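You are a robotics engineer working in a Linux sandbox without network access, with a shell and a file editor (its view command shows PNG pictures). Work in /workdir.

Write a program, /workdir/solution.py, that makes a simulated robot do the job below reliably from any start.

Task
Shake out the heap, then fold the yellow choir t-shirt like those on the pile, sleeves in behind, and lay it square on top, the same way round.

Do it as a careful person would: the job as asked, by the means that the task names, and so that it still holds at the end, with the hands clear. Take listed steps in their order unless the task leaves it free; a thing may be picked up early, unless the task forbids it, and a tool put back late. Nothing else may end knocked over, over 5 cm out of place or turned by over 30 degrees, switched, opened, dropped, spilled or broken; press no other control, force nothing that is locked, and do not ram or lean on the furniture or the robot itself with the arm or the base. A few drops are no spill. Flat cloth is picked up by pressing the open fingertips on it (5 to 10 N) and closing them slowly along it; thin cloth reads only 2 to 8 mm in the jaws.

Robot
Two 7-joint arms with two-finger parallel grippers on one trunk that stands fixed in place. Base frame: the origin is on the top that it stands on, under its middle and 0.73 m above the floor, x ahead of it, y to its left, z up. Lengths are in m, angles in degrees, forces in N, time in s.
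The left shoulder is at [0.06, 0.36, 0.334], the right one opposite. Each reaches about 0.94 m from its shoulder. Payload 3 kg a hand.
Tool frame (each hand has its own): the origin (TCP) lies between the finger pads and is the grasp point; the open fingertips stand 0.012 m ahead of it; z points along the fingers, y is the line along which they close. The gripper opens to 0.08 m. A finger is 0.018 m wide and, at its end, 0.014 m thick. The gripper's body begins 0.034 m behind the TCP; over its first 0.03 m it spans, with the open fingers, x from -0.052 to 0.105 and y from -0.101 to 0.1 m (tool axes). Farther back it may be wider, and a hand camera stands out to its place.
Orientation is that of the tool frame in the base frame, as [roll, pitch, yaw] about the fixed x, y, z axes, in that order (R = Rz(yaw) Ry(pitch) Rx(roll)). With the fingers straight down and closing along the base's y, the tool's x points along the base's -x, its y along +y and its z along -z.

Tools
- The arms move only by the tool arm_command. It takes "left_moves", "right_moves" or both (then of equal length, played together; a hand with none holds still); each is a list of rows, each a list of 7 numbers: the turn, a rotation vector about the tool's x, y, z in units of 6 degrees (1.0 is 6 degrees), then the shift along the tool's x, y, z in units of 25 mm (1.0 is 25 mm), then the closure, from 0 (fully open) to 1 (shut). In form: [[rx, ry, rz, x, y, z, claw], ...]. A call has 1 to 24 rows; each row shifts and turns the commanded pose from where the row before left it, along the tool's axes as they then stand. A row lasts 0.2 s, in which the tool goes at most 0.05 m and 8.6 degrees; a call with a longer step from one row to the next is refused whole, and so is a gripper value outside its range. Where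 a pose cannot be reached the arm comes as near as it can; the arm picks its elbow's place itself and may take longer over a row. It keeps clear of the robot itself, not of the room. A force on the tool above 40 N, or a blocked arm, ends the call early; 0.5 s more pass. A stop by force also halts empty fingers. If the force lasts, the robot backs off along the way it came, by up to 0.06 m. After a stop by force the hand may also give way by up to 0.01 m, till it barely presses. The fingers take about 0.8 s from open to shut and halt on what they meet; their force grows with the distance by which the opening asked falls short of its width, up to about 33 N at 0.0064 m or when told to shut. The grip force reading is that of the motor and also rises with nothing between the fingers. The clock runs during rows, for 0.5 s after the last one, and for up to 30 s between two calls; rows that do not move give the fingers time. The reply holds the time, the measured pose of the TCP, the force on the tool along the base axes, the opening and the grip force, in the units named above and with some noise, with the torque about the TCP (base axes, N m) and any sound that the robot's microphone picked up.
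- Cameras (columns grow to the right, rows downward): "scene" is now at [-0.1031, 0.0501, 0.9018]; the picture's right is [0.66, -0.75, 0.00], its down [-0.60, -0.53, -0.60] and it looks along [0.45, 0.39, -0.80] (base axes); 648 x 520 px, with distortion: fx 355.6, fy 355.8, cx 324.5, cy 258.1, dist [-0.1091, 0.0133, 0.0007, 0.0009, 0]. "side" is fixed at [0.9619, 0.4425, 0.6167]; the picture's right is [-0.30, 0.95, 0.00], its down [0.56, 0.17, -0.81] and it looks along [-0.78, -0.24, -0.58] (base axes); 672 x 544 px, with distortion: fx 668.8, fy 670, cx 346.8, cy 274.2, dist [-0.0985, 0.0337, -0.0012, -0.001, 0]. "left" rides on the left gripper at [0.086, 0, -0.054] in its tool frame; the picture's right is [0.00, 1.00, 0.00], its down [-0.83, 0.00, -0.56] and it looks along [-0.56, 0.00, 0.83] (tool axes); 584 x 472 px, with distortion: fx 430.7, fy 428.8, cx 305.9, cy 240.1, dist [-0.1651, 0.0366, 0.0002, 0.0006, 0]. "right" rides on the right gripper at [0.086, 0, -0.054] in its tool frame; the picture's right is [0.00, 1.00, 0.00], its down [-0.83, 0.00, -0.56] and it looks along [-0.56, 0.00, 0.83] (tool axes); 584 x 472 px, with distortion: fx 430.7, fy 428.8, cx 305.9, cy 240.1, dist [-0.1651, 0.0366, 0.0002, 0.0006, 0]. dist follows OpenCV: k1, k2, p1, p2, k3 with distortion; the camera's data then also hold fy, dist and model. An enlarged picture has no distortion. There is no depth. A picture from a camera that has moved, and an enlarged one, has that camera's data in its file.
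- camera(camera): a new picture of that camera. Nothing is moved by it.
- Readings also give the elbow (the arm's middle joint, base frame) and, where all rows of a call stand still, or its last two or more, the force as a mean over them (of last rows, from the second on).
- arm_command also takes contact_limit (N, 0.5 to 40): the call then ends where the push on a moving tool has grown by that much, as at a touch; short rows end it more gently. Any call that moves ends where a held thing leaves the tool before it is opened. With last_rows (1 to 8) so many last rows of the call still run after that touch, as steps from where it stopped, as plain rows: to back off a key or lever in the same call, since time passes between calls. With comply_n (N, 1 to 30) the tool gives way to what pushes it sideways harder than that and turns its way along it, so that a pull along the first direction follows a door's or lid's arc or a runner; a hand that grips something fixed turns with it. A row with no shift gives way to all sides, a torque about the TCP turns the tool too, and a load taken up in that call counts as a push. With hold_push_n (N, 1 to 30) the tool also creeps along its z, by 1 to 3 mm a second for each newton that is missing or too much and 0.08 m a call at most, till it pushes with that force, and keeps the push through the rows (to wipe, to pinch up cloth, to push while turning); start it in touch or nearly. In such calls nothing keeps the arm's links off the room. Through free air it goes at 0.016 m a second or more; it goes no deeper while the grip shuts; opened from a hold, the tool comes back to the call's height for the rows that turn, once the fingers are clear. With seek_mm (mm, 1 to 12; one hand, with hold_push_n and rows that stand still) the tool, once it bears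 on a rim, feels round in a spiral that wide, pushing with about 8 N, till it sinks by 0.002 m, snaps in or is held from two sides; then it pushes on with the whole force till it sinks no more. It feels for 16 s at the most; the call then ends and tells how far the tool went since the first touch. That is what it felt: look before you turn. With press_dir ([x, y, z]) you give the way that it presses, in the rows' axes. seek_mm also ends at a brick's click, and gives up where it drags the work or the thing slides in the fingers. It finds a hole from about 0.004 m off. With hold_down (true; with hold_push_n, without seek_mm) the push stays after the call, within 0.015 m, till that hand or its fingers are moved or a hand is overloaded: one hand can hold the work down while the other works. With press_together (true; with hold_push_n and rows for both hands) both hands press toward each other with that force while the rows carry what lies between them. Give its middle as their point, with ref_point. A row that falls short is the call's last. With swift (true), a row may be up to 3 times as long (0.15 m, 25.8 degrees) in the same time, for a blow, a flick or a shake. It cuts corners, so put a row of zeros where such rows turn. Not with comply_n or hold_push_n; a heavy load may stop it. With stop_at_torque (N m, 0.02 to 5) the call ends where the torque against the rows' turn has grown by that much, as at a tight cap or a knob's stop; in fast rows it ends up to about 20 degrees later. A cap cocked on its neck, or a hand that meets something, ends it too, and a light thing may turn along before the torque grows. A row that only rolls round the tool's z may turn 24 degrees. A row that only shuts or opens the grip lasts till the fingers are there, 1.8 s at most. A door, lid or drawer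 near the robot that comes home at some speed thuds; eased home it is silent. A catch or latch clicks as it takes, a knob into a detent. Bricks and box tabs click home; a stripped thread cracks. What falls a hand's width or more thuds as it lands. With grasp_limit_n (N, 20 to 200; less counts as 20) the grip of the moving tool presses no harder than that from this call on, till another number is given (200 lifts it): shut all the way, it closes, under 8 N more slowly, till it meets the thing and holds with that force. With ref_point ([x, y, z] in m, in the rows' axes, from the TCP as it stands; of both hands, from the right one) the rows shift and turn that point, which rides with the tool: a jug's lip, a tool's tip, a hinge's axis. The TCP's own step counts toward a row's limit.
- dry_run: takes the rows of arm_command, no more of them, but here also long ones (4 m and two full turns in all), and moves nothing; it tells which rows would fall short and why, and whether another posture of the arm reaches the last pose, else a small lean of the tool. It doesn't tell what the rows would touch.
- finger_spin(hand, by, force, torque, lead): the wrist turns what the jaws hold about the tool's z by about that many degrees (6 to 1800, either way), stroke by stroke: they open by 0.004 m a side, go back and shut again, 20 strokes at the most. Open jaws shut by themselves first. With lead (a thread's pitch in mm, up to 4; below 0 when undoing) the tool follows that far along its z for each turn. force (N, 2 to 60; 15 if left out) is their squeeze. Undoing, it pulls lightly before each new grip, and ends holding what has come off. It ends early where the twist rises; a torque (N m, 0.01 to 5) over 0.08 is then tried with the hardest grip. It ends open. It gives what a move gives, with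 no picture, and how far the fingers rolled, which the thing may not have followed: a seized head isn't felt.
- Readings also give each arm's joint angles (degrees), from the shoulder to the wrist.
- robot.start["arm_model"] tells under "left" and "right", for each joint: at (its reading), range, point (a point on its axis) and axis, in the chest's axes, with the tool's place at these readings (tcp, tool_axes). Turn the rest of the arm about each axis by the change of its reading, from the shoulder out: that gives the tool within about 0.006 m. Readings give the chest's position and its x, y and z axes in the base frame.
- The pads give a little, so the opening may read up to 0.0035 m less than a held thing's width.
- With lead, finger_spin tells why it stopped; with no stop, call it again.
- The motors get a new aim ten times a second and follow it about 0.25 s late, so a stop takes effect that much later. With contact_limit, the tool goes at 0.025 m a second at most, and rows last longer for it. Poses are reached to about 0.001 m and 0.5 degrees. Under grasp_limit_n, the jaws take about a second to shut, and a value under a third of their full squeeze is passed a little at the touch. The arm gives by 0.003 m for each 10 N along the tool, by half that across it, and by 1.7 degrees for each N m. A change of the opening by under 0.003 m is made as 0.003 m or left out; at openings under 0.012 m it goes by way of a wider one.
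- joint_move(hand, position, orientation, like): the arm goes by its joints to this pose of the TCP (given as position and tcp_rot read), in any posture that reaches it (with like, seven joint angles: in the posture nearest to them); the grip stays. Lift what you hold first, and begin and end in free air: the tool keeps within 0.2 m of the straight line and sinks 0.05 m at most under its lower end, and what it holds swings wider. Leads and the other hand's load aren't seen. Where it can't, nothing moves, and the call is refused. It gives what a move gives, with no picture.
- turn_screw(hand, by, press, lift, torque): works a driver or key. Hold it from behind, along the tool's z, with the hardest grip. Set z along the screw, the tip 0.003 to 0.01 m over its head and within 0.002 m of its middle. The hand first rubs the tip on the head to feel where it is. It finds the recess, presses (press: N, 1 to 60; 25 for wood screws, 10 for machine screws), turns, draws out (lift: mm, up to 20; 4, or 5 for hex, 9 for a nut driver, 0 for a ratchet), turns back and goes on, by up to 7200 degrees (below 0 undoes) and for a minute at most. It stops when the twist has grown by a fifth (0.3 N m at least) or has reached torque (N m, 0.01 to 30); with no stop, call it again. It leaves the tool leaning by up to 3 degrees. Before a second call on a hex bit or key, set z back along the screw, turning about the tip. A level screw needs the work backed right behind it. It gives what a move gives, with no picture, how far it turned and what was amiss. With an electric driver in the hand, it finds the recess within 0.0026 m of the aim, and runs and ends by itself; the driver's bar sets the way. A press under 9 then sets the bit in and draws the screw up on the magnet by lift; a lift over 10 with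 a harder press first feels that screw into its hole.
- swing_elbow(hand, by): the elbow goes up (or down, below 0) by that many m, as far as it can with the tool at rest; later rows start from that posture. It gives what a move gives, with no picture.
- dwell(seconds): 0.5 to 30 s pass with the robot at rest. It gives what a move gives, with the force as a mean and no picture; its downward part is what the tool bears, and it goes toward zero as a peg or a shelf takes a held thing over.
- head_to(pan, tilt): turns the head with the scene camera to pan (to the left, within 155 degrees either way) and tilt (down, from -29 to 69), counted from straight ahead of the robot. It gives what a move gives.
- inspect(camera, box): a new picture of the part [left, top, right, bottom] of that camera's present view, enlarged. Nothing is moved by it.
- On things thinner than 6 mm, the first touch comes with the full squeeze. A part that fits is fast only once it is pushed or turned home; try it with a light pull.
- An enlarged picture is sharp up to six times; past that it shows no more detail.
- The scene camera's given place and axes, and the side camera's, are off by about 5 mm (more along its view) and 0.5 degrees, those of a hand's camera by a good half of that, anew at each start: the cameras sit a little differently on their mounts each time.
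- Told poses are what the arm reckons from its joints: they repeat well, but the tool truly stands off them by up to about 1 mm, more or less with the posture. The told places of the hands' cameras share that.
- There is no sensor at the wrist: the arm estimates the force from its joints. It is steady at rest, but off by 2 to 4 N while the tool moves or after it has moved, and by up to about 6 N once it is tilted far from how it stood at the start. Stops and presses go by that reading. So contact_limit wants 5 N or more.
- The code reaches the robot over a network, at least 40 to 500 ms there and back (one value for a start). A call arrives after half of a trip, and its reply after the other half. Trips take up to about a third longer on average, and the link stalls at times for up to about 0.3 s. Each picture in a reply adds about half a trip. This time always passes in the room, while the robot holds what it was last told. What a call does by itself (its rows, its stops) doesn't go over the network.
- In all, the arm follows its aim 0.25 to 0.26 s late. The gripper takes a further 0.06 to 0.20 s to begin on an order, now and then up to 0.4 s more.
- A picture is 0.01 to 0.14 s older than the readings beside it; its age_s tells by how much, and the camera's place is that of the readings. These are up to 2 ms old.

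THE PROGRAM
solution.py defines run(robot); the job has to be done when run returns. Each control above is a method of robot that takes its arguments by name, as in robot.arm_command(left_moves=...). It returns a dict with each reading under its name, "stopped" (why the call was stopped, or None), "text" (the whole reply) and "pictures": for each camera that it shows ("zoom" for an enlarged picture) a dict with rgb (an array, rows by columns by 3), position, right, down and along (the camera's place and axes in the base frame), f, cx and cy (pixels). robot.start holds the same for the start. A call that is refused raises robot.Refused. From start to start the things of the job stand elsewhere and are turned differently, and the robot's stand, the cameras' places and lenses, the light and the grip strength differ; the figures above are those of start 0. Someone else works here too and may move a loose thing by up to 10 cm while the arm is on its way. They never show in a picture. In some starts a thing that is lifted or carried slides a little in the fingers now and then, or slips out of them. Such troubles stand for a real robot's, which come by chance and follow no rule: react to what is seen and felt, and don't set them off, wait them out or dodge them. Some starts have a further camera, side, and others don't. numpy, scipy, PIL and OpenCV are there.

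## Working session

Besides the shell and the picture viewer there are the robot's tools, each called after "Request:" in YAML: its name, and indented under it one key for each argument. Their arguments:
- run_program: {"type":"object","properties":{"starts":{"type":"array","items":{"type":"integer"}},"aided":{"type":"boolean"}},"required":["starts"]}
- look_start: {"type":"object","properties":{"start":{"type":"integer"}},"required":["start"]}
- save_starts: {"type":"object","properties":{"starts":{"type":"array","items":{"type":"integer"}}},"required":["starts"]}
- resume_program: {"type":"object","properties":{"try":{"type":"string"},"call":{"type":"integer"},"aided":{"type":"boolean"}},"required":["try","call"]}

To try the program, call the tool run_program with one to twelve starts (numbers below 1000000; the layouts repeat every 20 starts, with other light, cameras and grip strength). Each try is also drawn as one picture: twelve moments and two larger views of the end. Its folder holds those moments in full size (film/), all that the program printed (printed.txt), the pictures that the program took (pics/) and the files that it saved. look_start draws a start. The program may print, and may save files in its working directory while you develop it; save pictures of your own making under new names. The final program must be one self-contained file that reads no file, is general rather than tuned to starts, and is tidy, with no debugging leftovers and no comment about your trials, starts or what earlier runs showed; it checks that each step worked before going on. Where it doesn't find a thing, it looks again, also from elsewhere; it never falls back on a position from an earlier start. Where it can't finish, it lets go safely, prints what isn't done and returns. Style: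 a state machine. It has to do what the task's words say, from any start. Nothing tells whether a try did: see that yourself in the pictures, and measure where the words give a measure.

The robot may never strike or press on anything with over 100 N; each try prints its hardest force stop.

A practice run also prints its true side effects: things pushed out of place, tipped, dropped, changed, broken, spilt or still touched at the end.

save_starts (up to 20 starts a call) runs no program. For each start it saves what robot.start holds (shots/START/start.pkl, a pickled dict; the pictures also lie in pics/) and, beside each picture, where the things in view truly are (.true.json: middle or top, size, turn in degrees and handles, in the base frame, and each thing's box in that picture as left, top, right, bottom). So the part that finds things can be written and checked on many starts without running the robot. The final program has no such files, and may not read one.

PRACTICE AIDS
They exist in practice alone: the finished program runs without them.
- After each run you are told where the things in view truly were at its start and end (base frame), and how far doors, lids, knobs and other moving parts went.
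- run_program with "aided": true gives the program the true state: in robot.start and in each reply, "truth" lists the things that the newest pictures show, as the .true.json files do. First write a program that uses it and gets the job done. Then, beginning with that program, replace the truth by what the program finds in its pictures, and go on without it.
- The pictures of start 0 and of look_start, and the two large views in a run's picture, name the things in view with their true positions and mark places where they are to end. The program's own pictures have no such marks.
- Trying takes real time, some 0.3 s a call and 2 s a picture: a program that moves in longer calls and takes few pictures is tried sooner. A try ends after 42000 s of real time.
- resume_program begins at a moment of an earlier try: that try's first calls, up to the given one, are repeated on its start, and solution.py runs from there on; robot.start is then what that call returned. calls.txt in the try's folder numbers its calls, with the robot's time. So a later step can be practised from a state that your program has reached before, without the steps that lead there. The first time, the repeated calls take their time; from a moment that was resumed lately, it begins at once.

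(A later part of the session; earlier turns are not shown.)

View /workdir/dev/v.png

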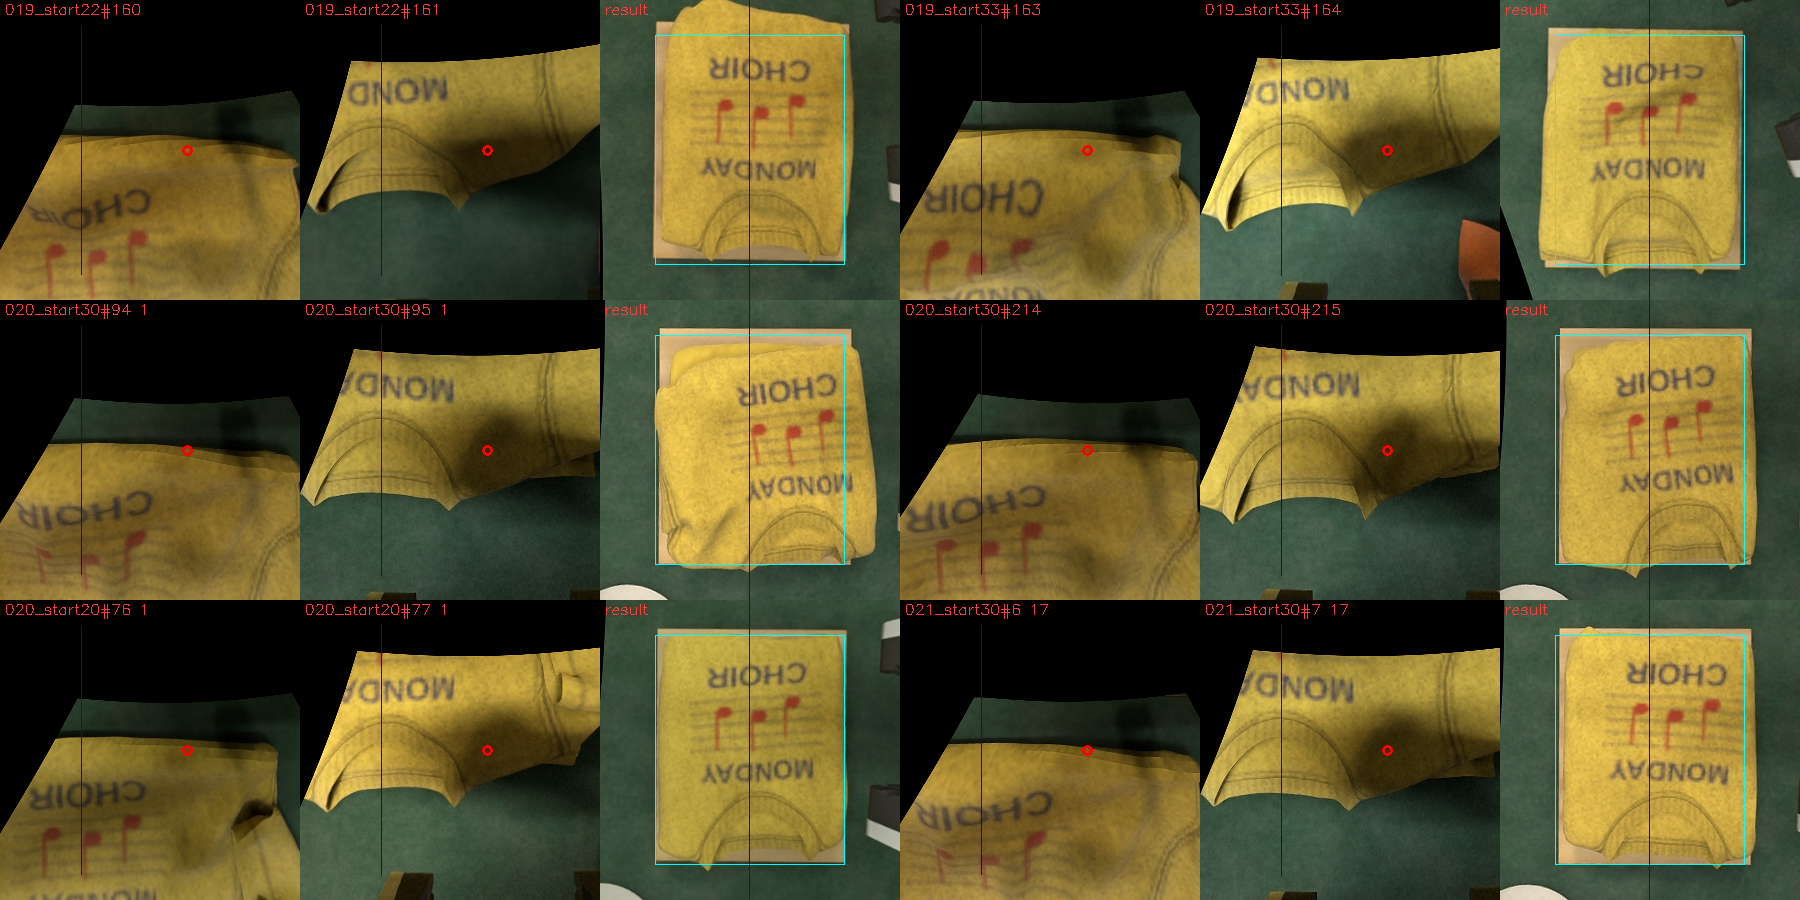

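```bash
cd /workdir; sed -n 1,420p dev/sol.py
```

```text
"""Shake out a heaped t-shirt, fold it like those on the pile and lay it square on top.

The lowest point of a hanging shirt is one of its corners. The hands pass the shirt from corner to
corner and shake it until its shoulders show, then shake it by the shoulders or by one side and lay
it out flat, print up. They fold the lower half under the upper one, take it up along one side fold,
so that this side hangs behind, and lay it on the pile in an S, which puts the other side behind too.

Places on a shirt are (u, v): u across from its middle line, v along it from the top of the collar.
"""

from contextlib import suppress
from typing import NamedTuple

import cv2
import numpy as np
from scipy.ndimage import binary_fill_holes
from scipy.spatial.transform import Rotation

LEFT, RIGHT = HANDS = ("left", "right")
SHOULDER_OF = {LEFT: np.array([0.06, 0.36]), RIGHT: np.array([0.06, -0.36])}
YAW_MIDDLE = {LEFT: -90.0, RIGHT: 90.0}
REST_TWIST = {LEFT: -15.0, RIGHT: -25.0}  # an upper arm twists the other way as it swings inward
UPPER_ARM, FOREARM = 0.3266, 0.3928
FINGERS_DOWN = Rotation.from_euler("y", 180, degrees=True)
FULL_GAP = 0.08
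LAYER = 0.0019  # gap of the jaws for each pinched layer
TOUCH_Z = 0.017  # the open fingertips are about to touch flat cloth
HOVER_Z = 0.11
TIME_LIMIT = 1400.0

CELL = 0.002
WORK_HEAD = (0, 56)
WORK_BOX = [225, 195, 540, 447]
WORK_AREA = ((0.06, -0.58), (0.62, 0.20))
WHOLE_TABLE = ((0.0, -0.60), (0.64, 0.88))

PILE_TOP = 0.048
PILE_HALF = np.array([0.0945, 0.1145])
HEM_V = 0.438
FOLD_V = 0.228
SIDE_U = 0.157
FOLD_U = 0.085
SHOULDER_HOLD = np.array([0.128, 0.053])
HEM_HOLD = np.array([0.147, 0.429])
SEAM = 5.5
HEAP_AREA = 0.007


class Trouble(Exception):
    """A step did not work out."""


class Overload(Trouble):
    """A move was stopped."""


# ---------------------------------------------------------------- geometry


def norm(vector):
    return np.linalg.norm(vector, axis=-1)


def unit(vector):
    return np.asarray(vector, float) / max(norm(vector), 1e-9)


def heading(vector):
    return float(np.degrees(np.arctan2(vector[1], vector[0])))


def wrapped(angle, middle=0.0, period=360.0):
    return (angle - middle + period / 2) % period - period / 2 + middle


class Frame:
    """A place and direction on the table; `along` runs from a shirt's collar to its hem."""

    def __init__(self, origin, angle):
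        self.origin = np.array(origin[:2], float)
        self.angle = wrapped(float(angle))
        self.along = np.array([np.cos(np.radians(angle)), np.sin(np.radians(angle))])
        self.across = np.array([-self.along[1], self.along[0]])
        self.axes = np.array([self.across, self.along])

    def at(self, places):
        return self.origin + np.asarray(places) @ self.axes

    def local(self, points):
        return (np.asarray(points)[..., :2] - self.origin) @ self.axes.T


class Outline:
    """A symmetric shape, given by its half: points within it, and on the firm part of its rim."""

    def __init__(self, half, firm_within=(1.0, 1.0)):
        half = np.array(half)
        self.ring = np.vstack([half, half[-2::-1] * [-1, 1]])
        rim, normals = [], []
        for start, end in zip(self.ring, self.ring[1:]):
            count = max(1, round(norm(end - start) / 0.01))
            rim += [start + (end - start) * (k + 0.5) / count for k in range(count)]
            normals += [unit(end - start)[::-1] * [1, -1]] * count
        firm = (np.abs(rim) < firm_within).all(1)
        self.rim, self.normals = np.array(rim)[firm], np.array(normals)[firm]
        self.middle = (self.ring.min(0) + self.ring.max(0)) / 2
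        grid = self.middle + np.mgrid[-12:13, -12:13].reshape(2, -1).T * 0.025
        self.inside = grid[self.depth(grid) > 0]

    def depth(self, places):
        """How far the places lie within the shape."""
        ring = self.ring.astype(np.float32)
        return np.array([cv2.pointPolygonTest(ring, tuple(map(float, p)), True) for p in places])


COLLAR = [(0, 0.016), (0.03, 0.011), (0.051, 0)]
SLEEVE = [(0.247, 0.11), (0.203, 0.194), (0.160, 0.178)]
SHIRT = Outline([*COLLAR, (0.135, 0.045), *SLEEVE, (SIDE_U, HEM_V), (0, HEM_V)])
YOKE = Outline([*COLLAR, (0.135, 0.045), (0.135, 0.2), (0, 0.2)], (0.134, 0.1))
FOLDED = Outline([(0, -0.103), (0.03, -0.105), (0.05, -0.112), (0.065, -0.095), (0.089, -0.084),
                  (0.089, 0.1), (0.08, 0.109), (0, 0.109)])


# ---------------------------------------------------------------- seeing


def project(picture, points):
    """Columns and rows at which a picture shows the points; -1 where it cannot."""
    offset = np.float32(points - np.asarray(picture["position"]))
    x, y, depth = (offset @ np.float32(picture[axis]) for axis in ("right", "down", "along"))
    x, y = x / np.maximum(depth, 0.01), y / np.maximum(depth, 0.01)
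    r2 = x * x + y * y
    if picture.get("dist") is not None:
        k1, k2, p1, p2, k3 = picture["dist"]
        radial = 1 + r2 * (k1 + r2 * (k2 + r2 * k3))
        x, y = (x * radial + 2 * p1 * x * y + p2 * (r2 + 2 * x * x),
                y * radial + 2 * p2 * x * y + p1 * (r2 + 2 * y * y))
    columns = picture["f"] * x + picture["cx"]
    rows = picture.get("fy", picture["f"]) * y + picture["cy"]
    return [np.float32(np.where((depth > 0.01) & (r2 < 2.2), v, -1)) for v in (columns, rows)]


def classify(picture, points):
    """Which of the points look like yellow cloth and green table, and how red they are."""
    image = cv2.GaussianBlur(picture["rgb"].astype(np.float32), (0, 0), 0.8)
    r, g, b = cv2.split(cv2.remap(image, *project(picture, points), cv2.INTER_LINEAR))
    warm = (g - b) / (r + g + b + 2)
    yellow = (warm > 0.18) & (r > 0.95 * g) & (g > 0.66 * r) & (r > 20)
    green = (g > 1.08 * r + 1) & (g > 1.08 * b) & (g > 12)
    return yellow, green, (r + 12) / (g + 12) * (r > 60)


def morph(mask, operation, size):
    kernel = cv2.getStructuringElement(cv2.MORPH_ELLIPSE, (size, size))
    return cv2.morphologyEx(mask.astype(np.uint8), operation, kernel) > 0


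def pieces(mask, least):
    """The connected parts of a mask with at least that area, largest first."""
    _, labels, stats, _ = cv2.connectedComponentsWithStats(mask.astype(np.uint8))
    areas = stats[1:, cv2.CC_STAT_AREA] * CELL ** 2
    return [labels == k + 1 for k in np.argsort(-areas) if areas[k] >= least]


class View:
    """A picture laid onto a level plane: where it shows cloth, bare table and red print."""

    def __init__(self, picture, area, height=0.003, shift=(0.0, 0.0)):
        self.picture, self.height, self.shift = picture, height, shift
        self.corner = np.array(area[0])
        size = np.round((area[1] - self.corner) / CELL).astype(int) + 1
        self.points = self.corner + CELL * np.moveaxis(np.indices(size), 0, -1)
        cloth, self.bare, redness = classify(
            picture, np.dstack([self.points - shift, np.full(size, height)]))
        cloth = morph(cloth, cv2.MORPH_OPEN, 3)
        self.cloth = binary_fill_holes(morph(cloth, cv2.MORPH_CLOSE, 7)) & ~self.bare
        usual = np.percentile(redness[cloth], 70) if cloth.any() else np.inf
        self.red = (redness > 1.13 * usual) & morph(self.cloth, cv2.MORPH_ERODE, 7)

    def forget(self, part):
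        self.cloth, self.bare, self.red = (m & ~part for m in (self.cloth, self.bare, self.red))

    def leave_out(self, pile, margin):
        self.forget((np.abs(pile.local(self.points)) < PILE_HALF + margin).all(-1))

    def keep_largest(self, least=0.002):
        """Keeps the largest piece of cloth alone and tells whether there is one."""
        found = pieces(self.cloth, least)
        self.cloth = found[0] if found else np.zeros_like(self.cloth)
        self.red &= self.cloth
        return bool(found)

    @property
    def area(self):
        return self.cloth.sum() * CELL ** 2

    @property
    def sign(self):
        return np.float32(self.cloth) - np.float32(self.bare)

    def read(self, layer, points):
        index = np.round((np.asarray(points) - self.corner) / CELL).astype(int)
        return layer[tuple(np.moveaxis(index.clip(0, np.array(layer.shape) - 1), -1, 0))]

    def edge(self, point, outward, span=0.03):
        """Where the cloth ends on the line through a point; the point itself if it does not."""
        line = point + np.outer(np.arange(-span, span, CELL / 2), outward)
        on = np.flatnonzero(self.read(self.cloth, line))
        return line[on[-1]] if len(on) and on[-1] < len(line) - 1 else point

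    def tip(self, outward, near=None, radius=0.05):
        """The cloth's outermost point in a direction, and the way from there into the cloth."""
        cloth = self.points[self.cloth]
        among = cloth if near is None else cloth[norm(cloth - near) < radius]
        if len(among) < 20:
            raise Trouble("there is no corner to take")
        reach = among @ outward
        tip = among[reach > reach.max() - 0.003].mean(0)
        tip = among[np.argmin(norm(among - tip))]
        return tip, unit(cloth[norm(cloth - tip) < 0.05].mean(0) - tip)

    def match(self, outline, frame, band=0.009):
        """For each point of the rim: 1 where the cloth ends there, about 0 where it does not."""
        inner, outer = (self.read(self.sign, frame.at(outline.rim + side * band * outline.normals))
                        for side in (-1, 1))
        return (inner - outer) / 2

    def seam(self, frame, side):
        """How much a seam, as of a sleeve, stands out of the grain on one side of a shirt's chest."""
        places = np.moveaxis(np.mgrid[58:104, 48:222], 0, -1) * (0.001 * side, 0.001)
        points = np.dstack([frame.at(places) - self.shift, np.full(places.shape[:2], self.height)])
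        patch = cv2.remap(self.picture["rgb"], *project(self.picture, points), cv2.INTER_CUBIC)
        shade = np.log(patch[..., :2].sum(-1, dtype=np.float32) + 10)
        responses = []
        for angle in range(0, 180, 10):
            across, along = Frame((0, 0), angle).local(np.mgrid[-14:15, -14:15].T).T
            wide, thin = (np.exp(-(along / 7) ** 2 / 2 - (across / s) ** 2 / 2) for s in (2.2, 1.3))
            responses.append(cv2.filter2D(shade, -1, wide / wide.sum() - thin / thin.sum()))
        lines = np.max(responses, 0)[12:-12, 12:-12]
        return float(np.median(lines.max(1)) / np.median(lines))

    def fit(self, outline, middle, angle, turn, slide):
        """The frame in which an outline best covers the cloth and follows its edges."""
        pad = int((slide + 0.42) / CELL)
        sign = np.pad(self.sign, pad)
        cover = np.pad(np.float32(self.cloth), pad).ravel()
        strides = np.array([sign.shape[1], 1])

        def index(offsets):
            return np.round(offsets / CELL).astype(np.int32) @ strides

        def search(field, band, middle, angles, shifts, thin):
            rim, normals = outline.rim[::thin] - outline.middle, outline.normals[::thin]
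            starts = index(middle + shifts - self.corner + pad * CELL)[:, None]
            best = []
            for angle in angles:
                axes = Frame((0, 0), angle).axes
                inner, outer = (field.take(starts + index((rim + side * band * normals) @ axes),
                                           mode="clip").sum(1) for side in (-1, 1))
                covered = cover.take(starts + index((outline.inside - outline.middle) @ axes),
                                     mode="clip").sum(1)
                score = (inner - outer) * 0.005 * thin + covered * 0.005
                best.append((score.max(), angle, middle + shifts[score.argmax()]))
            return best

        def grid(step, count):
            return np.mgrid[-count:count + 1, -count:count + 1].reshape(2, -1).T * step

        coarse, medium, fine = (cv2.GaussianBlur(sign, (0, 0), s).ravel() for s in (3, 2, 1.2))
        rough = search(coarse, 0.014, np.asarray(middle), angle + np.arange(-turn, turn + 1, 5),
                       grid(0.012, round(slide / 0.012)), 2)
        polished = []
        for _, angle, middle in sorted(rough, key=lambda entry: -entry[0])[:8]:
            for field, band, turns, step in ((medium, 0.008, 1.5, 0.004), (fine, 0.005, 0.5, 0.002)):
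                score, angle, middle = max(
                    search(field, band, middle, angle + turns * np.arange(-2, 3), grid(step, 2), 1),
                    key=lambda entry: entry[0])
            polished.append((score, angle, middle))
        _, angle, middle = max(polished, key=lambda entry: entry[0])
        return Frame(Frame(middle, angle).at(-outline.middle), angle)

    def offset_to(self, close_up, span):
        """The shift that lays this view onto a close-up, and the share in which they then agree."""
        steps = round(span / CELL)
        size = np.array(close_up.cloth.shape) + 2 * steps
        around = close_up.corner + CELL * (np.moveaxis(np.indices(size), 0, -1) - steps)
        wide, near = self.read(self.sign, around), close_up.sign
        agree = cv2.matchTemplate(wide, near, cv2.TM_CCORR)
        known = cv2.matchTemplate(np.abs(wide), np.abs(near), cv2.TM_CCORR)
        if known[steps, steps] < 0.2 * near.size:
            return np.zeros(2), 1.0
        share = 0.5 + 0.5 * agree / np.maximum(known, 1)
        shifts = CELL * (steps - np.moveaxis(np.indices(share.shape), 0, -1))
        best = np.unravel_index(np.argmax(share - 0.8 * norm(shifts)), share.shape)
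        return shifts[best], float(share[best])


def find_pile(view, middle, angle, turn, slide):
    """The pile's frame, from its middle, and the share of its rim that is seen there."""
    view.bare = ~view.cloth
    pile = view.fit(FOLDED, middle, angle, turn, slide)
    return pile, float(view.match(FOLDED, pile).mean())


def print_place(view, frame, half):
    """Where the red print lies within a box about the frame's origin, or None."""
    red = frame.local(view.points[view.red])
    red = red[(np.abs(red) < half).all(1)]
    return red.mean(0) if len(red) >= 15 else None


# ---------------------------------------------------------------- moving


class Pace(NamedTuple):
    step: float
    turn: float


SLOW, STEADY, BRISK, SWIFT = Pace(0.026, 6), Pace(0.046, 8), Pace(0.075, 14), Pace(0.11, 22)


class Spot(NamedTuple):
    """A hand's pose: `lean` is the way and angle by which its wrist leans from upright."""
    point: np.ndarray
    yaw: float
    lean: np.ndarray
    gap: float


def to(place=None, z=None, **changes):
    """The changes that make a hand's next Spot."""
    if place is not None:
        changes["point"] = np.array([place[0], place[1], z], float)
    if "lean" in changes:
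        changes["lean"] = np.array(changes["lean"], float)
    return changes


def bow(hand, point):
    """The lean that keeps the wrist clear of its own shoulder, and adds reach far from it."""
    out = point[:2] - SHOULDER_OF[hand]
    stretch = np.hypot(norm(out), 1.1 * max(point[2] - 0.1, 0))
    near = np.interp(norm(out), [0.12, 0.19, 0.31], [45, 30, 0])
    return unit(out) * (near - np.interp(stretch, [0.76, 0.99], [0, 50]))


def levelled(hand, place, yaw, lean=(0.0, 0.0)):
    """The lean with which both fingertips meet the table together."""
    closing = Frame((0, 0), yaw).across
    return lean - closing * ((lean + bow(hand, np.r_[place, 0])) @ closing)


def rotations(hand, spots):
    leans = np.array([s.lean + bow(hand, s.point) for s in spots])
    tilts = Rotation.from_rotvec(np.radians(leans) @ [[0, 1, 0], [-1, 0, 0]])
    return tilts * Rotation.from_euler("z", [[s.yaw] for s in spots], degrees=True) * FINGERS_DOWN


def posture(hand, spot, twist):
    """Joint angles that about reach a spot, with the elbow over the arm."""
    out = spot.point[:2] - SHOULDER_OF[hand]
    lean = np.radians((spot.lean + bow(hand, spot.point)) @ unit(out))
    wrist = (norm(out) + 0.21 * np.sin(lean) - 0.088 * np.cos(lean),
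             spot.point[2] + 0.21 * np.cos(lean) + 0.088 * np.sin(lean) - 0.334)
    span = min(norm(wrist), 0.71)
    at_shoulder, at_wrist = (np.degrees(np.arccos((span ** 2 + a ** 2 - b ** 2) / (2 * a * span)))
                             for a, b in ((UPPER_ARM, FOREARM), (FOREARM, UPPER_ARM)))
    shoulder, elbow = 75.4 - heading(wrist) - at_shoulder, 26.8 + at_shoulder + at_wrist
    side = 1 if hand == RIGHT else -1
    return [side * heading(out) - twist, shoulder, twist, elbow, 0.0,
            180 - shoulder - elbow - np.degrees(lean), side * (heading(out) - spot.yaw)]


def rows_through(hand, spots):
    """The rows of arm_command that lead from the first spot through the others."""
    turned = rotations(hand, spots)
    back = turned[:-1].inv()
    shifts = back.apply(np.diff([s.point for s in spots], axis=0))
    claws = np.clip([1 - s.gap / FULL_GAP for s in spots[1:]], 0, 1)
    return np.c_[np.degrees((back * turned[1:]).as_rotvec()) / 6, shifts / 0.025, claws]


def between(start, goal, count):
    return [Spot(*(a + (b - a) * k / count for a, b in zip(start, goal))) for k in range(count + 1)]


class Arms:
    """Both arms, moved through Spots; raises Trouble where they stop, fall short or lose cloth."""

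    def __init__(self, robot):
        self.robot = robot
        self.reading = robot.start
        self.spot = {hand: self.measured(hand, self.gap(hand)) for hand in HANDS}
        self.holding = {hand for hand in HANDS if 0.4 * LAYER < self.gap(hand) < 0.015}
        for hand in self.holding:
            self.spot[hand] = self.spot[hand]._replace(gap=0.0)

    def gap(self, hand):
        return self.reading[f"{hand}_finger_gap"]

    def point(self, hand):
        return self.spot[hand].point

    def measured(self, hand, gap):
        point = np.array(self.reading[f"{hand}_position"], float)
        turned = Rotation.from_euler("xyz", self.reading[f"{hand}_tcp_rot"], degrees=True)
        up = turned.apply([0, 0, -1])
        lean = unit(up[:2]) * np.degrees(np.arccos(np.clip(up[2], -1, 1)))
        upright = Rotation.from_rotvec(np.radians([lean[1], -lean[0], 0])) * turned
        yaw = wrapped(heading(upright.apply([-1, 0, 0])), YAW_MIDDLE[hand])
        return Spot(point, yaw, lean - bow(hand, point), gap)

    def play(self, paths, **options):
        """Plays one row for each spot of the paths, which are equally long."""
        for first in range(0, len(next(iter(paths.values()))), 24):
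            part = {hand: path[first:first + 24] for hand, path in paths.items()}
            moves = {f"{hand}_moves": rows_through(hand, [self.spot[hand], *path]).tolist()
                     for hand, path in part.items()}
            self.reading = self.robot.arm_command(**moves, **options)
```

```bash
cd /workdir; sed -n 420,800p dev/sol.py
```

```text
            self.reading = self.robot.arm_command(**moves, **options)
            stopped = self.reading["stopped"]
            for hand, path in part.items():
                self.spot[hand] = self.measured(hand, path[-1].gap)
            lost = {hand for hand in self.holding if self.gap(hand) < 0.4 * LAYER}
            self.holding -= lost
            if lost:
                raise Trouble("the shirt slipped out of the fingers")
            if stopped and "contact_limit" not in options:
                raise Overload(stopped)
            if not stopped and any(norm(self.point(hand) - path[-1].point) > 0.02
                                   for hand, path in part.items()):
                raise Trouble("an arm fell short")

    def move(self, pace=STEADY, left=(), right=(), **options):
        """Leads the hands through their waypoints, which they reach in step."""
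        ways = {hand: list(way) for hand, way in zip(HANDS, (left, right)) if way}
        paths = {hand: [self.spot[hand]] for hand in ways}
        for k in range(max(map(len, ways.values()))):
            goals = {hand: paths[hand][-1]._replace(**(way[k] if k < len(way) else {}))
                     for hand, way in ways.items()}
            count = 1
            while True:
                legs = {hand: between(paths[hand][-1], goals[hand], count) for hand in ways}
                rows = np.vstack([rows_through(hand, leg) for hand, leg in legs.items()])
                excess = max(norm(rows[:, :3]).max() * 6 / pace.turn,
                             norm(rows[:, 3:6]).max() * 0.025 / pace.step)
                if excess <= 1:
                    break
                count = max(count + 1, int(count * excess))
            for hand, leg in legs.items():
                paths[hand] += leg[1:]
        if pace.step > STEADY.step:
            options["swift"] = True
        self.play({hand: path[1:] for hand, path in paths.items()}, **options)

    def jiggle(self, gaps, **options):
        """Sets each hand's gaps row by row; a slight rocking keeps the rows at their pace."""
        paths = {}
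        for hand, steps in gaps.items():
            spot = self.spot[hand]
            rock = np.r_[Frame((0, 0), spot.yaw).along, 0] * 0.0012
            paths[hand] = [spot._replace(point=spot.point + rock * ((k + 1) % 2), gap=gap)
                           for k, gap in enumerate(steps)]
        self.play(paths, **options)

    def shake(self, times):
        dips = [0.09, 0.09, 0, 0] * times
        self.play({hand: [self.spot[hand]._replace(point=self.point(hand) - [0, 0, dip])
                          for dip in dips] for hand in self.holding}, swift=True)

    def let_go(self, hands, gap=0.035):
        self.holding -= set(hands)
        self.jiggle({hand: [max(gap, self.spot[hand].gap)] * 2 for hand in hands})

    def transfer(self, hand, changes, twist=0.0):
        """Takes an empty hand somewhere by its joints, which keeps its elbow off the furniture."""
        goal = self.spot[hand]._replace(**changes)
        try:
            self.reading = self.robot.joint_move(
                hand=hand, position=goal.point.tolist(), like=posture(hand, goal, twist),
                orientation=rotations(hand, [goal])[0].as_euler("xyz", degrees=True).tolist())
            self.spot[hand] = self.measured(hand, goal.gap)
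        except self.robot.Refused:
            pass
        if norm(self.point(hand) - goal.point) > 0.01:
            self.move(**{hand: [changes]})

    def untwist(self, hand, twist):
        if abs(self.reading[f"{hand}_joint angles"][2] - twist) > 22:
            self.transfer(hand, {}, twist)

    def park(self, hands=HANDS):
        """Takes empty hands up and out of the way."""
        rest = {LEFT: to((0.44, 0.27), 0.28, yaw=-90, lean=(0, 0)),
                RIGHT: to((0.42, -0.55), 0.25, yaw=90, lean=(0, 0))}
        hands = [hand for hand in hands if norm(self.point(hand) - rest[hand]["point"]) > 0.02]
        low = {hand: [to(self.point(hand), 0.17)] for hand in hands if self.point(hand)[2] < 0.145}
        if low:
            self.move(BRISK, **low)
        for hand in hands:
            self.transfer(hand, rest[hand], REST_TWIST[hand])


# ---------------------------------------------------------------- the job


class Pinch(NamedTuple):
    """Where and how to pinch; `inward` is the way to move on after a miss."""
    place: np.ndarray
    yaw: float
    inward: np.ndarray
    gap: float = 0.034
    layers: int = 1
    lean: tuple = (0.0, 0.0)
    twist: float = 0.0
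    corner: bool = False


def closing_along(direction, near):
    return wrapped(heading(direction) - 90, near, 180)


def corner_pinch(hand, tip, inward):
    """Near the shoulder the wrist has to lean outward, so the fingers close across that way."""
    out = tip - SHOULDER_OF[hand]
    twist = min(0.55 * heading(out), 28) if hand == RIGHT else 0.0
    if norm(out) < 0.29:
        return Pinch(tip + 0.013 * inward, heading(out), inward, twist=twist, corner=True)
    return Pinch(tip + 0.009 * inward, closing_along(inward, 0.75 * YAW_MIDDLE[hand]), inward,
                 twist=twist, corner=True)


def parting(line):
    """How far the wrists lean apart when the right hand sees the left one under that heading."""
    return float(np.interp(line, [-15, 20, 120, 160], [15, 0, 0, 15]))


class Job:
    """The state machine: each state is a method that returns the next one, or None at the end."""

    def __init__(self, robot):
        self.robot = robot
        self.arms = Arms(robot)
        self.head = None
        self.errors = []  # of the scene camera on the table, as the hands' cameras saw them
        self.shift = np.zeros(2)
        self.view = None
        self.pile = None
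        self.table_edge = None
        self.shirt = None
        self.holds = {}  # (u, v) of each hand's hold
        self.print_up = False
        self.lays = 0  # since the shirt last hung from one hand
        self.hem_shaken = False  # likewise
        self.done = False

    @property
    def time_left(self):
        return self.robot.start["time_s"] + TIME_LIMIT - self.arms.reading["time_s"]

    def run(self):
        state, troubles = self.survey, 0
        while state and self.time_left > 0 and troubles < 25:
            try:
                state = self.step(state)
            except (Trouble, self.robot.Refused) as trouble:
                print(f"{state.__name__}: {trouble}")
                state, troubles = self.recover, troubles + 1
        if not self.done:
            self.give_up()

    def step(self, state):
        return state()

    # ---- looking

    def picture(self, camera):
        return self.robot.camera(camera=camera)["pictures"][camera]

    def turn_head(self, pan, tilt):
        if self.head != (pan, tilt):
            self.robot.head_to(pan=pan, tilt=tilt)
            self.head = (pan, tilt)

    def look(self, height=0.003):
        """Views the work area; tells whether the shirt is in it."""
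        self.turn_head(*WORK_HEAD)
        picture = self.robot.inspect(camera="scene", box=WORK_BOX)["pictures"]["zoom"]
        self.view = View(picture, WORK_AREA, height, self.shift)
        columns = self.view.bare.any(0)
        ends = self.view.points[-1 - self.view.bare[::-1].argmax(0), 0, 0][columns]
        if len(ends) > 100:
            self.table_edge = float(np.percentile(ends, 80))
        self.view.bare |= (self.view.points[..., 0] > self.table_edge - 0.006) & ~self.view.cloth
        self.view.leave_out(self.pile, (0.018, 0.04))
        return self.view.keep_largest()

    def search_views(self):
        """Pictures of the whole table from ever other places."""
        for pan, place in ((40, (0.42, 0.62)), (40, (0.52, 0.0)), (0, (0.44, 0.3)), (-40, None)):
            if place:
                self.arms.transfer(LEFT, to(place, 0.33, yaw=-45, lean=(0, 0)))
            self.turn_head(pan, 54)
            yield self.picture("scene")

    def close_up(self, hand, place, half, height=0.003):
        return View(self.picture(hand), (place - half, place + half), height)

    def look_at_pile(self, height):
        """Views the pile from above with the left hand's camera."""
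        over = self.pile.origin + (0.04, -0.05)
        self.arms.transfer(LEFT, to(over, 0.30, yaw=-90, lean=(0, -28)))
        return self.close_up(LEFT, self.pile.origin, 0.26, height)

    def flat_frame(self, slanted=False):
        """Where the shirt is laid out; slanted, it leaves both arms room to take it by its middle."""
        top = self.pile.at(PILE_HALF * [(-1, -1), (-1, 1)])[:, 1].min() - 0.045
        if slanted:
            return Frame((self.table_edge - 0.245, min(top - 0.01, 0.03)), -68)
        return Frame((self.table_edge - 0.212 - 0.17 * min(top, 0.03), min(top, 0.03)), -80)

    def on_table(self, place, inward):
        """The place, moved inward until it is clear of the table's edge."""
        over = place[0] - (self.table_edge - 0.018)
        return place + inward * max(over, 0) / max(-inward[0], 0.5)

    def off_pile(self, place, gap):
        """The place, moved away from the pile until the open fingers are clear of it."""
        local = self.pile.local(place)
        away = local - np.clip(local, -PILE_HALF, PILE_HALF)
        return place + unit(away) @ self.pile.axes * max(gap / 2 + 0.038 - norm(away), 0)

    # ---- pinching

    def pinch(self, **pinches):
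        """Takes up flat cloth with one hand or both; a hand that misses tries again wider."""
        arms = self.arms
        arms.move(SWIFT, **{hand: [to(p.place, max(arms.point(hand)[2], HOVER_Z) * 0.3 + 0.7 * HOVER_Z,
                                      yaw=p.yaw, lean=p.lean, gap=p.gap), to(p.place, HOVER_Z)]
                            for hand, p in pinches.items()})
        for hand, p in pinches.items():
            arms.untwist(hand, p.twist)
        pinches = self.aimed(pinches)
        for _ in range(3):
            with suppress(Overload):
                self.press_and_close({hand: p._replace(place=self.off_pile(p.place, p.gap))
                                      for hand, p in pinches.items()})
                arms.holding |= {hand for hand, p in pinches.items()
                                 if arms.gap(hand) > (p.layers - 0.6) * LAYER}
            pinches = {hand: p._replace(place=p.place + 0.006 * p.inward,
                                        gap=min(p.gap + 0.014, 0.07))
                       for hand, p in pinches.items() if hand not in arms.holding}
            if not pinches:
                return
            arms.move(**{hand: [to(arms.point(hand), 0.03),
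                                to(self.off_pile(p.place, p.gap), 0.04, gap=p.gap)]
                         for hand, p in pinches.items()})
        raise Trouble("the fingers found no hold")

    def aimed(self, pinches):
        """The pinches, checked by what the hands' cameras see; those at a corner are corrected."""
        aimed = {}
        for hand, p in pinches.items():
            close_up = self.close_up(hand, p.place, 0.064, self.view.height)
            close_up.forget(close_up.points[..., 0] > self.table_edge - 0.008)
            free = p.corner and p.place[0] < self.table_edge - 0.03
            shift, agreement = self.view.offset_to(close_up, 0.034 if free else 0.004)
            if agreement < 0.75:
                raise Trouble("the shirt is no longer where it was seen")
            if free:
                self.errors.append(self.view.shift + shift)
                self.shift = np.median(self.errors, 0)
            aimed[hand] = p._replace(place=p.place + shift * free)
        return aimed

    def press_and_close(self, pinches):
        ways = {}
        for hand, p in pinches.items():
            lean = levelled(hand, p.place, p.yaw, p.lean)
            tilt = norm(lean + bow(hand, np.r_[p.place, 0]))
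            z = TOUCH_Z + 0.007 * np.sin(np.radians(tilt)) + 0.001 * (p.layers - 1)
            ways[hand] = [to(p.place, 0.036, gap=p.gap, lean=lean), to(p.place, z + 0.004),
                          to(p.place, z)]
        self.arms.move(**ways)
        rows = int(np.ceil(max(p.gap for p in pinches.values()) / 0.009))
        shares = np.r_[1, 1, np.linspace(1, 0, rows + 1), 0, 0]
        self.arms.jiggle({hand: p.gap * shares for hand, p in pinches.items()}, hold_push_n=7)

    # ---- states

    def survey(self):
        """Finds the pile and which way round it lies."""
        for picture in self.first_views():
            view = View(picture, WHOLE_TABLE, PILE_TOP - 0.006)
            fits = [find_pile(view, view.points[piece].mean(0), 0, 180, 0.06)
                    for piece in pieces(view.cloth, 0.015)[:2]]
            pile, seen = max(fits, key=lambda fit: fit[1], default=(None, 0))
            notes = print_place(view, pile, PILE_HALF) if seen > 0.55 else None
            if notes is not None:
                self.pile = pile if notes[1] > 0 else Frame(pile.origin, pile.angle + 180)
                self.view = View(picture, WHOLE_TABLE, 0.03)
                self.view.leave_out(self.pile, (0.025, 0.025))
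                return self.take_heap if self.view.keep_largest(HEAP_AREA) else self.search
        print("Not done: no pile of folded shirts was found.")
        return None

    def first_views(self):
        if "scene" in self.robot.start["pictures"]:
            yield self.robot.start["pictures"]["scene"]
        self.arms.park([RIGHT, LEFT])
        yield from self.search_views()

    def search(self):
        """Looks all over the table for the shirt; where there is none, it lies on the pile."""
        self.arms.park()
        for picture in self.search_views():
            self.view = View(picture, WHOLE_TABLE, 0.03)
            self.view.leave_out(self.pile, (0.04, 0.04))
            if self.view.keep_largest(HEAP_AREA):
                return self.take_heap
        return self.check

    def take_heap(self):
        """The left hand takes the heap by its top, or a flat heap by what it feels."""
        arms = self.arms
        place = self.view.points[self.view.cloth].mean(0)
        arms.park([RIGHT])
        self.turn_head(*WORK_HEAD)
        for _ in range(3):
            yaw = wrapped(heading(place - SHOULDER_OF[LEFT]) - 60)
            arms.move(SWIFT, left=[to(place, 0.21, yaw=yaw, gap=0.056,
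                                      lean=25 * Frame((0, 0), yaw).along)])
            view = self.close_up(LEFT, place, 0.24, 0.03)
            view.leave_out(self.pile, (0.025, 0.025))
            if not view.keep_largest():
                return self.search
            depth = cv2.distanceTransform(view.cloth.astype(np.uint8), cv2.DIST_L2, 3)
            place, earlier = view.points[np.unravel_index(depth.argmax(), depth.shape)], place
            if norm(place - earlier) < 0.06:
                break
        place = self.off_pile(place, 0.07)
        arms.move(BRISK, left=[to(place, 0.12, lean=levelled(LEFT, place, yaw))])
        for z in (0.056, TOUCH_Z - 0.005) if view.area < 0.04 else (TOUCH_Z - 0.005,):
            if self.grab(place, 0.056, z):
                arms.move(BRISK, left=[to(place, 0.36)])
                return self.hang
        raise Trouble("the heap was missed")

    def grab(self, place, free_z, z):
        """Sinks the open left hand, from a free height on by feel, and shuts it."""
        arms = self.arms
        arms.move(left=[to(place, free_z, gap=0.056)])
        if z < free_z:
            arms.move(left=[to(place, z)], contact_limit=8)
        arms.jiggle({LEFT: np.r_[np.linspace(0.045, 0, 5), 0]})
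        arms.move(left=[to(place, arms.point(LEFT)[2] + 0.04)])
        if arms.gap(LEFT) > 0.4 * LAYER:
            arms.holding.add(LEFT)
        return LEFT in arms.holding

    def hang(self):
        """Shakes the shirt from one hand and draws it onto the table, its lowest corner trailing."""
        arms = self.arms
        hand, = arms.holding
        self.lays, self.hem_shaken = 0, False
        self.turn_head(*WORK_HEAD)
        top = np.array([0.41, -0.05, 0.60])
        arms.move(BRISK, **{hand: [to(top, top[2], yaw=YAW_MIDDLE[hand], lean=(0, 0))]})
        arms.shake(2)
        length = self.hanging_length(top)
        if hand == RIGHT and length > 0.38:
            arms.move(right=[to(top, length + 0.02), to((top[0], -0.09 - length), 0.12)])
            return self.take_second_corner
        run = min(0.27, length - 0.04)
        end = top[:2] - (0, run + 0.02)
        arms.move(**{hand: [to(top, length + 0.02), to(end, length - run), to(end, 0.07)]})
        arms.let_go([hand])
        arms.park([hand])
        if not self.look():
            return self.search
        self.pinch(right=corner_pinch(RIGHT, *self.view.tip(np.array([0, 1.0]))))
        return self.hang

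    def hanging_length(self, top):
        drops, sides = np.meshgrid(np.arange(0, 0.54, CELL), np.arange(-0.16, 0.12, CELL),
                                   indexing="ij")
        cloth, _, _ = classify(self.picture("scene"), top + np.dstack([0 * drops, sides, -drops]))
        found = pieces(morph(cloth, cv2.MORPH_CLOSE, 9), 0.003)
        return float(np.clip(drops[found[0]].max(), 0.2, 0.5)) if found else 0.35

    def take_second_corner(self):
        if not self.look():
            raise Trouble("the trailing shirt is not to be seen")
        self.pinch(left=corner_pinch(LEFT, *self.view.tip(np.array([0, 1.0]))))
        return self.spread

    def spread(self):
        """Shakes the shirt between two opposite corners and draws it in over the table's edge."""
        arms = self.arms
        half = min(norm(arms.point(LEFT) - arms.point(RIGHT)) + 0.015, 0.47) / 2
```

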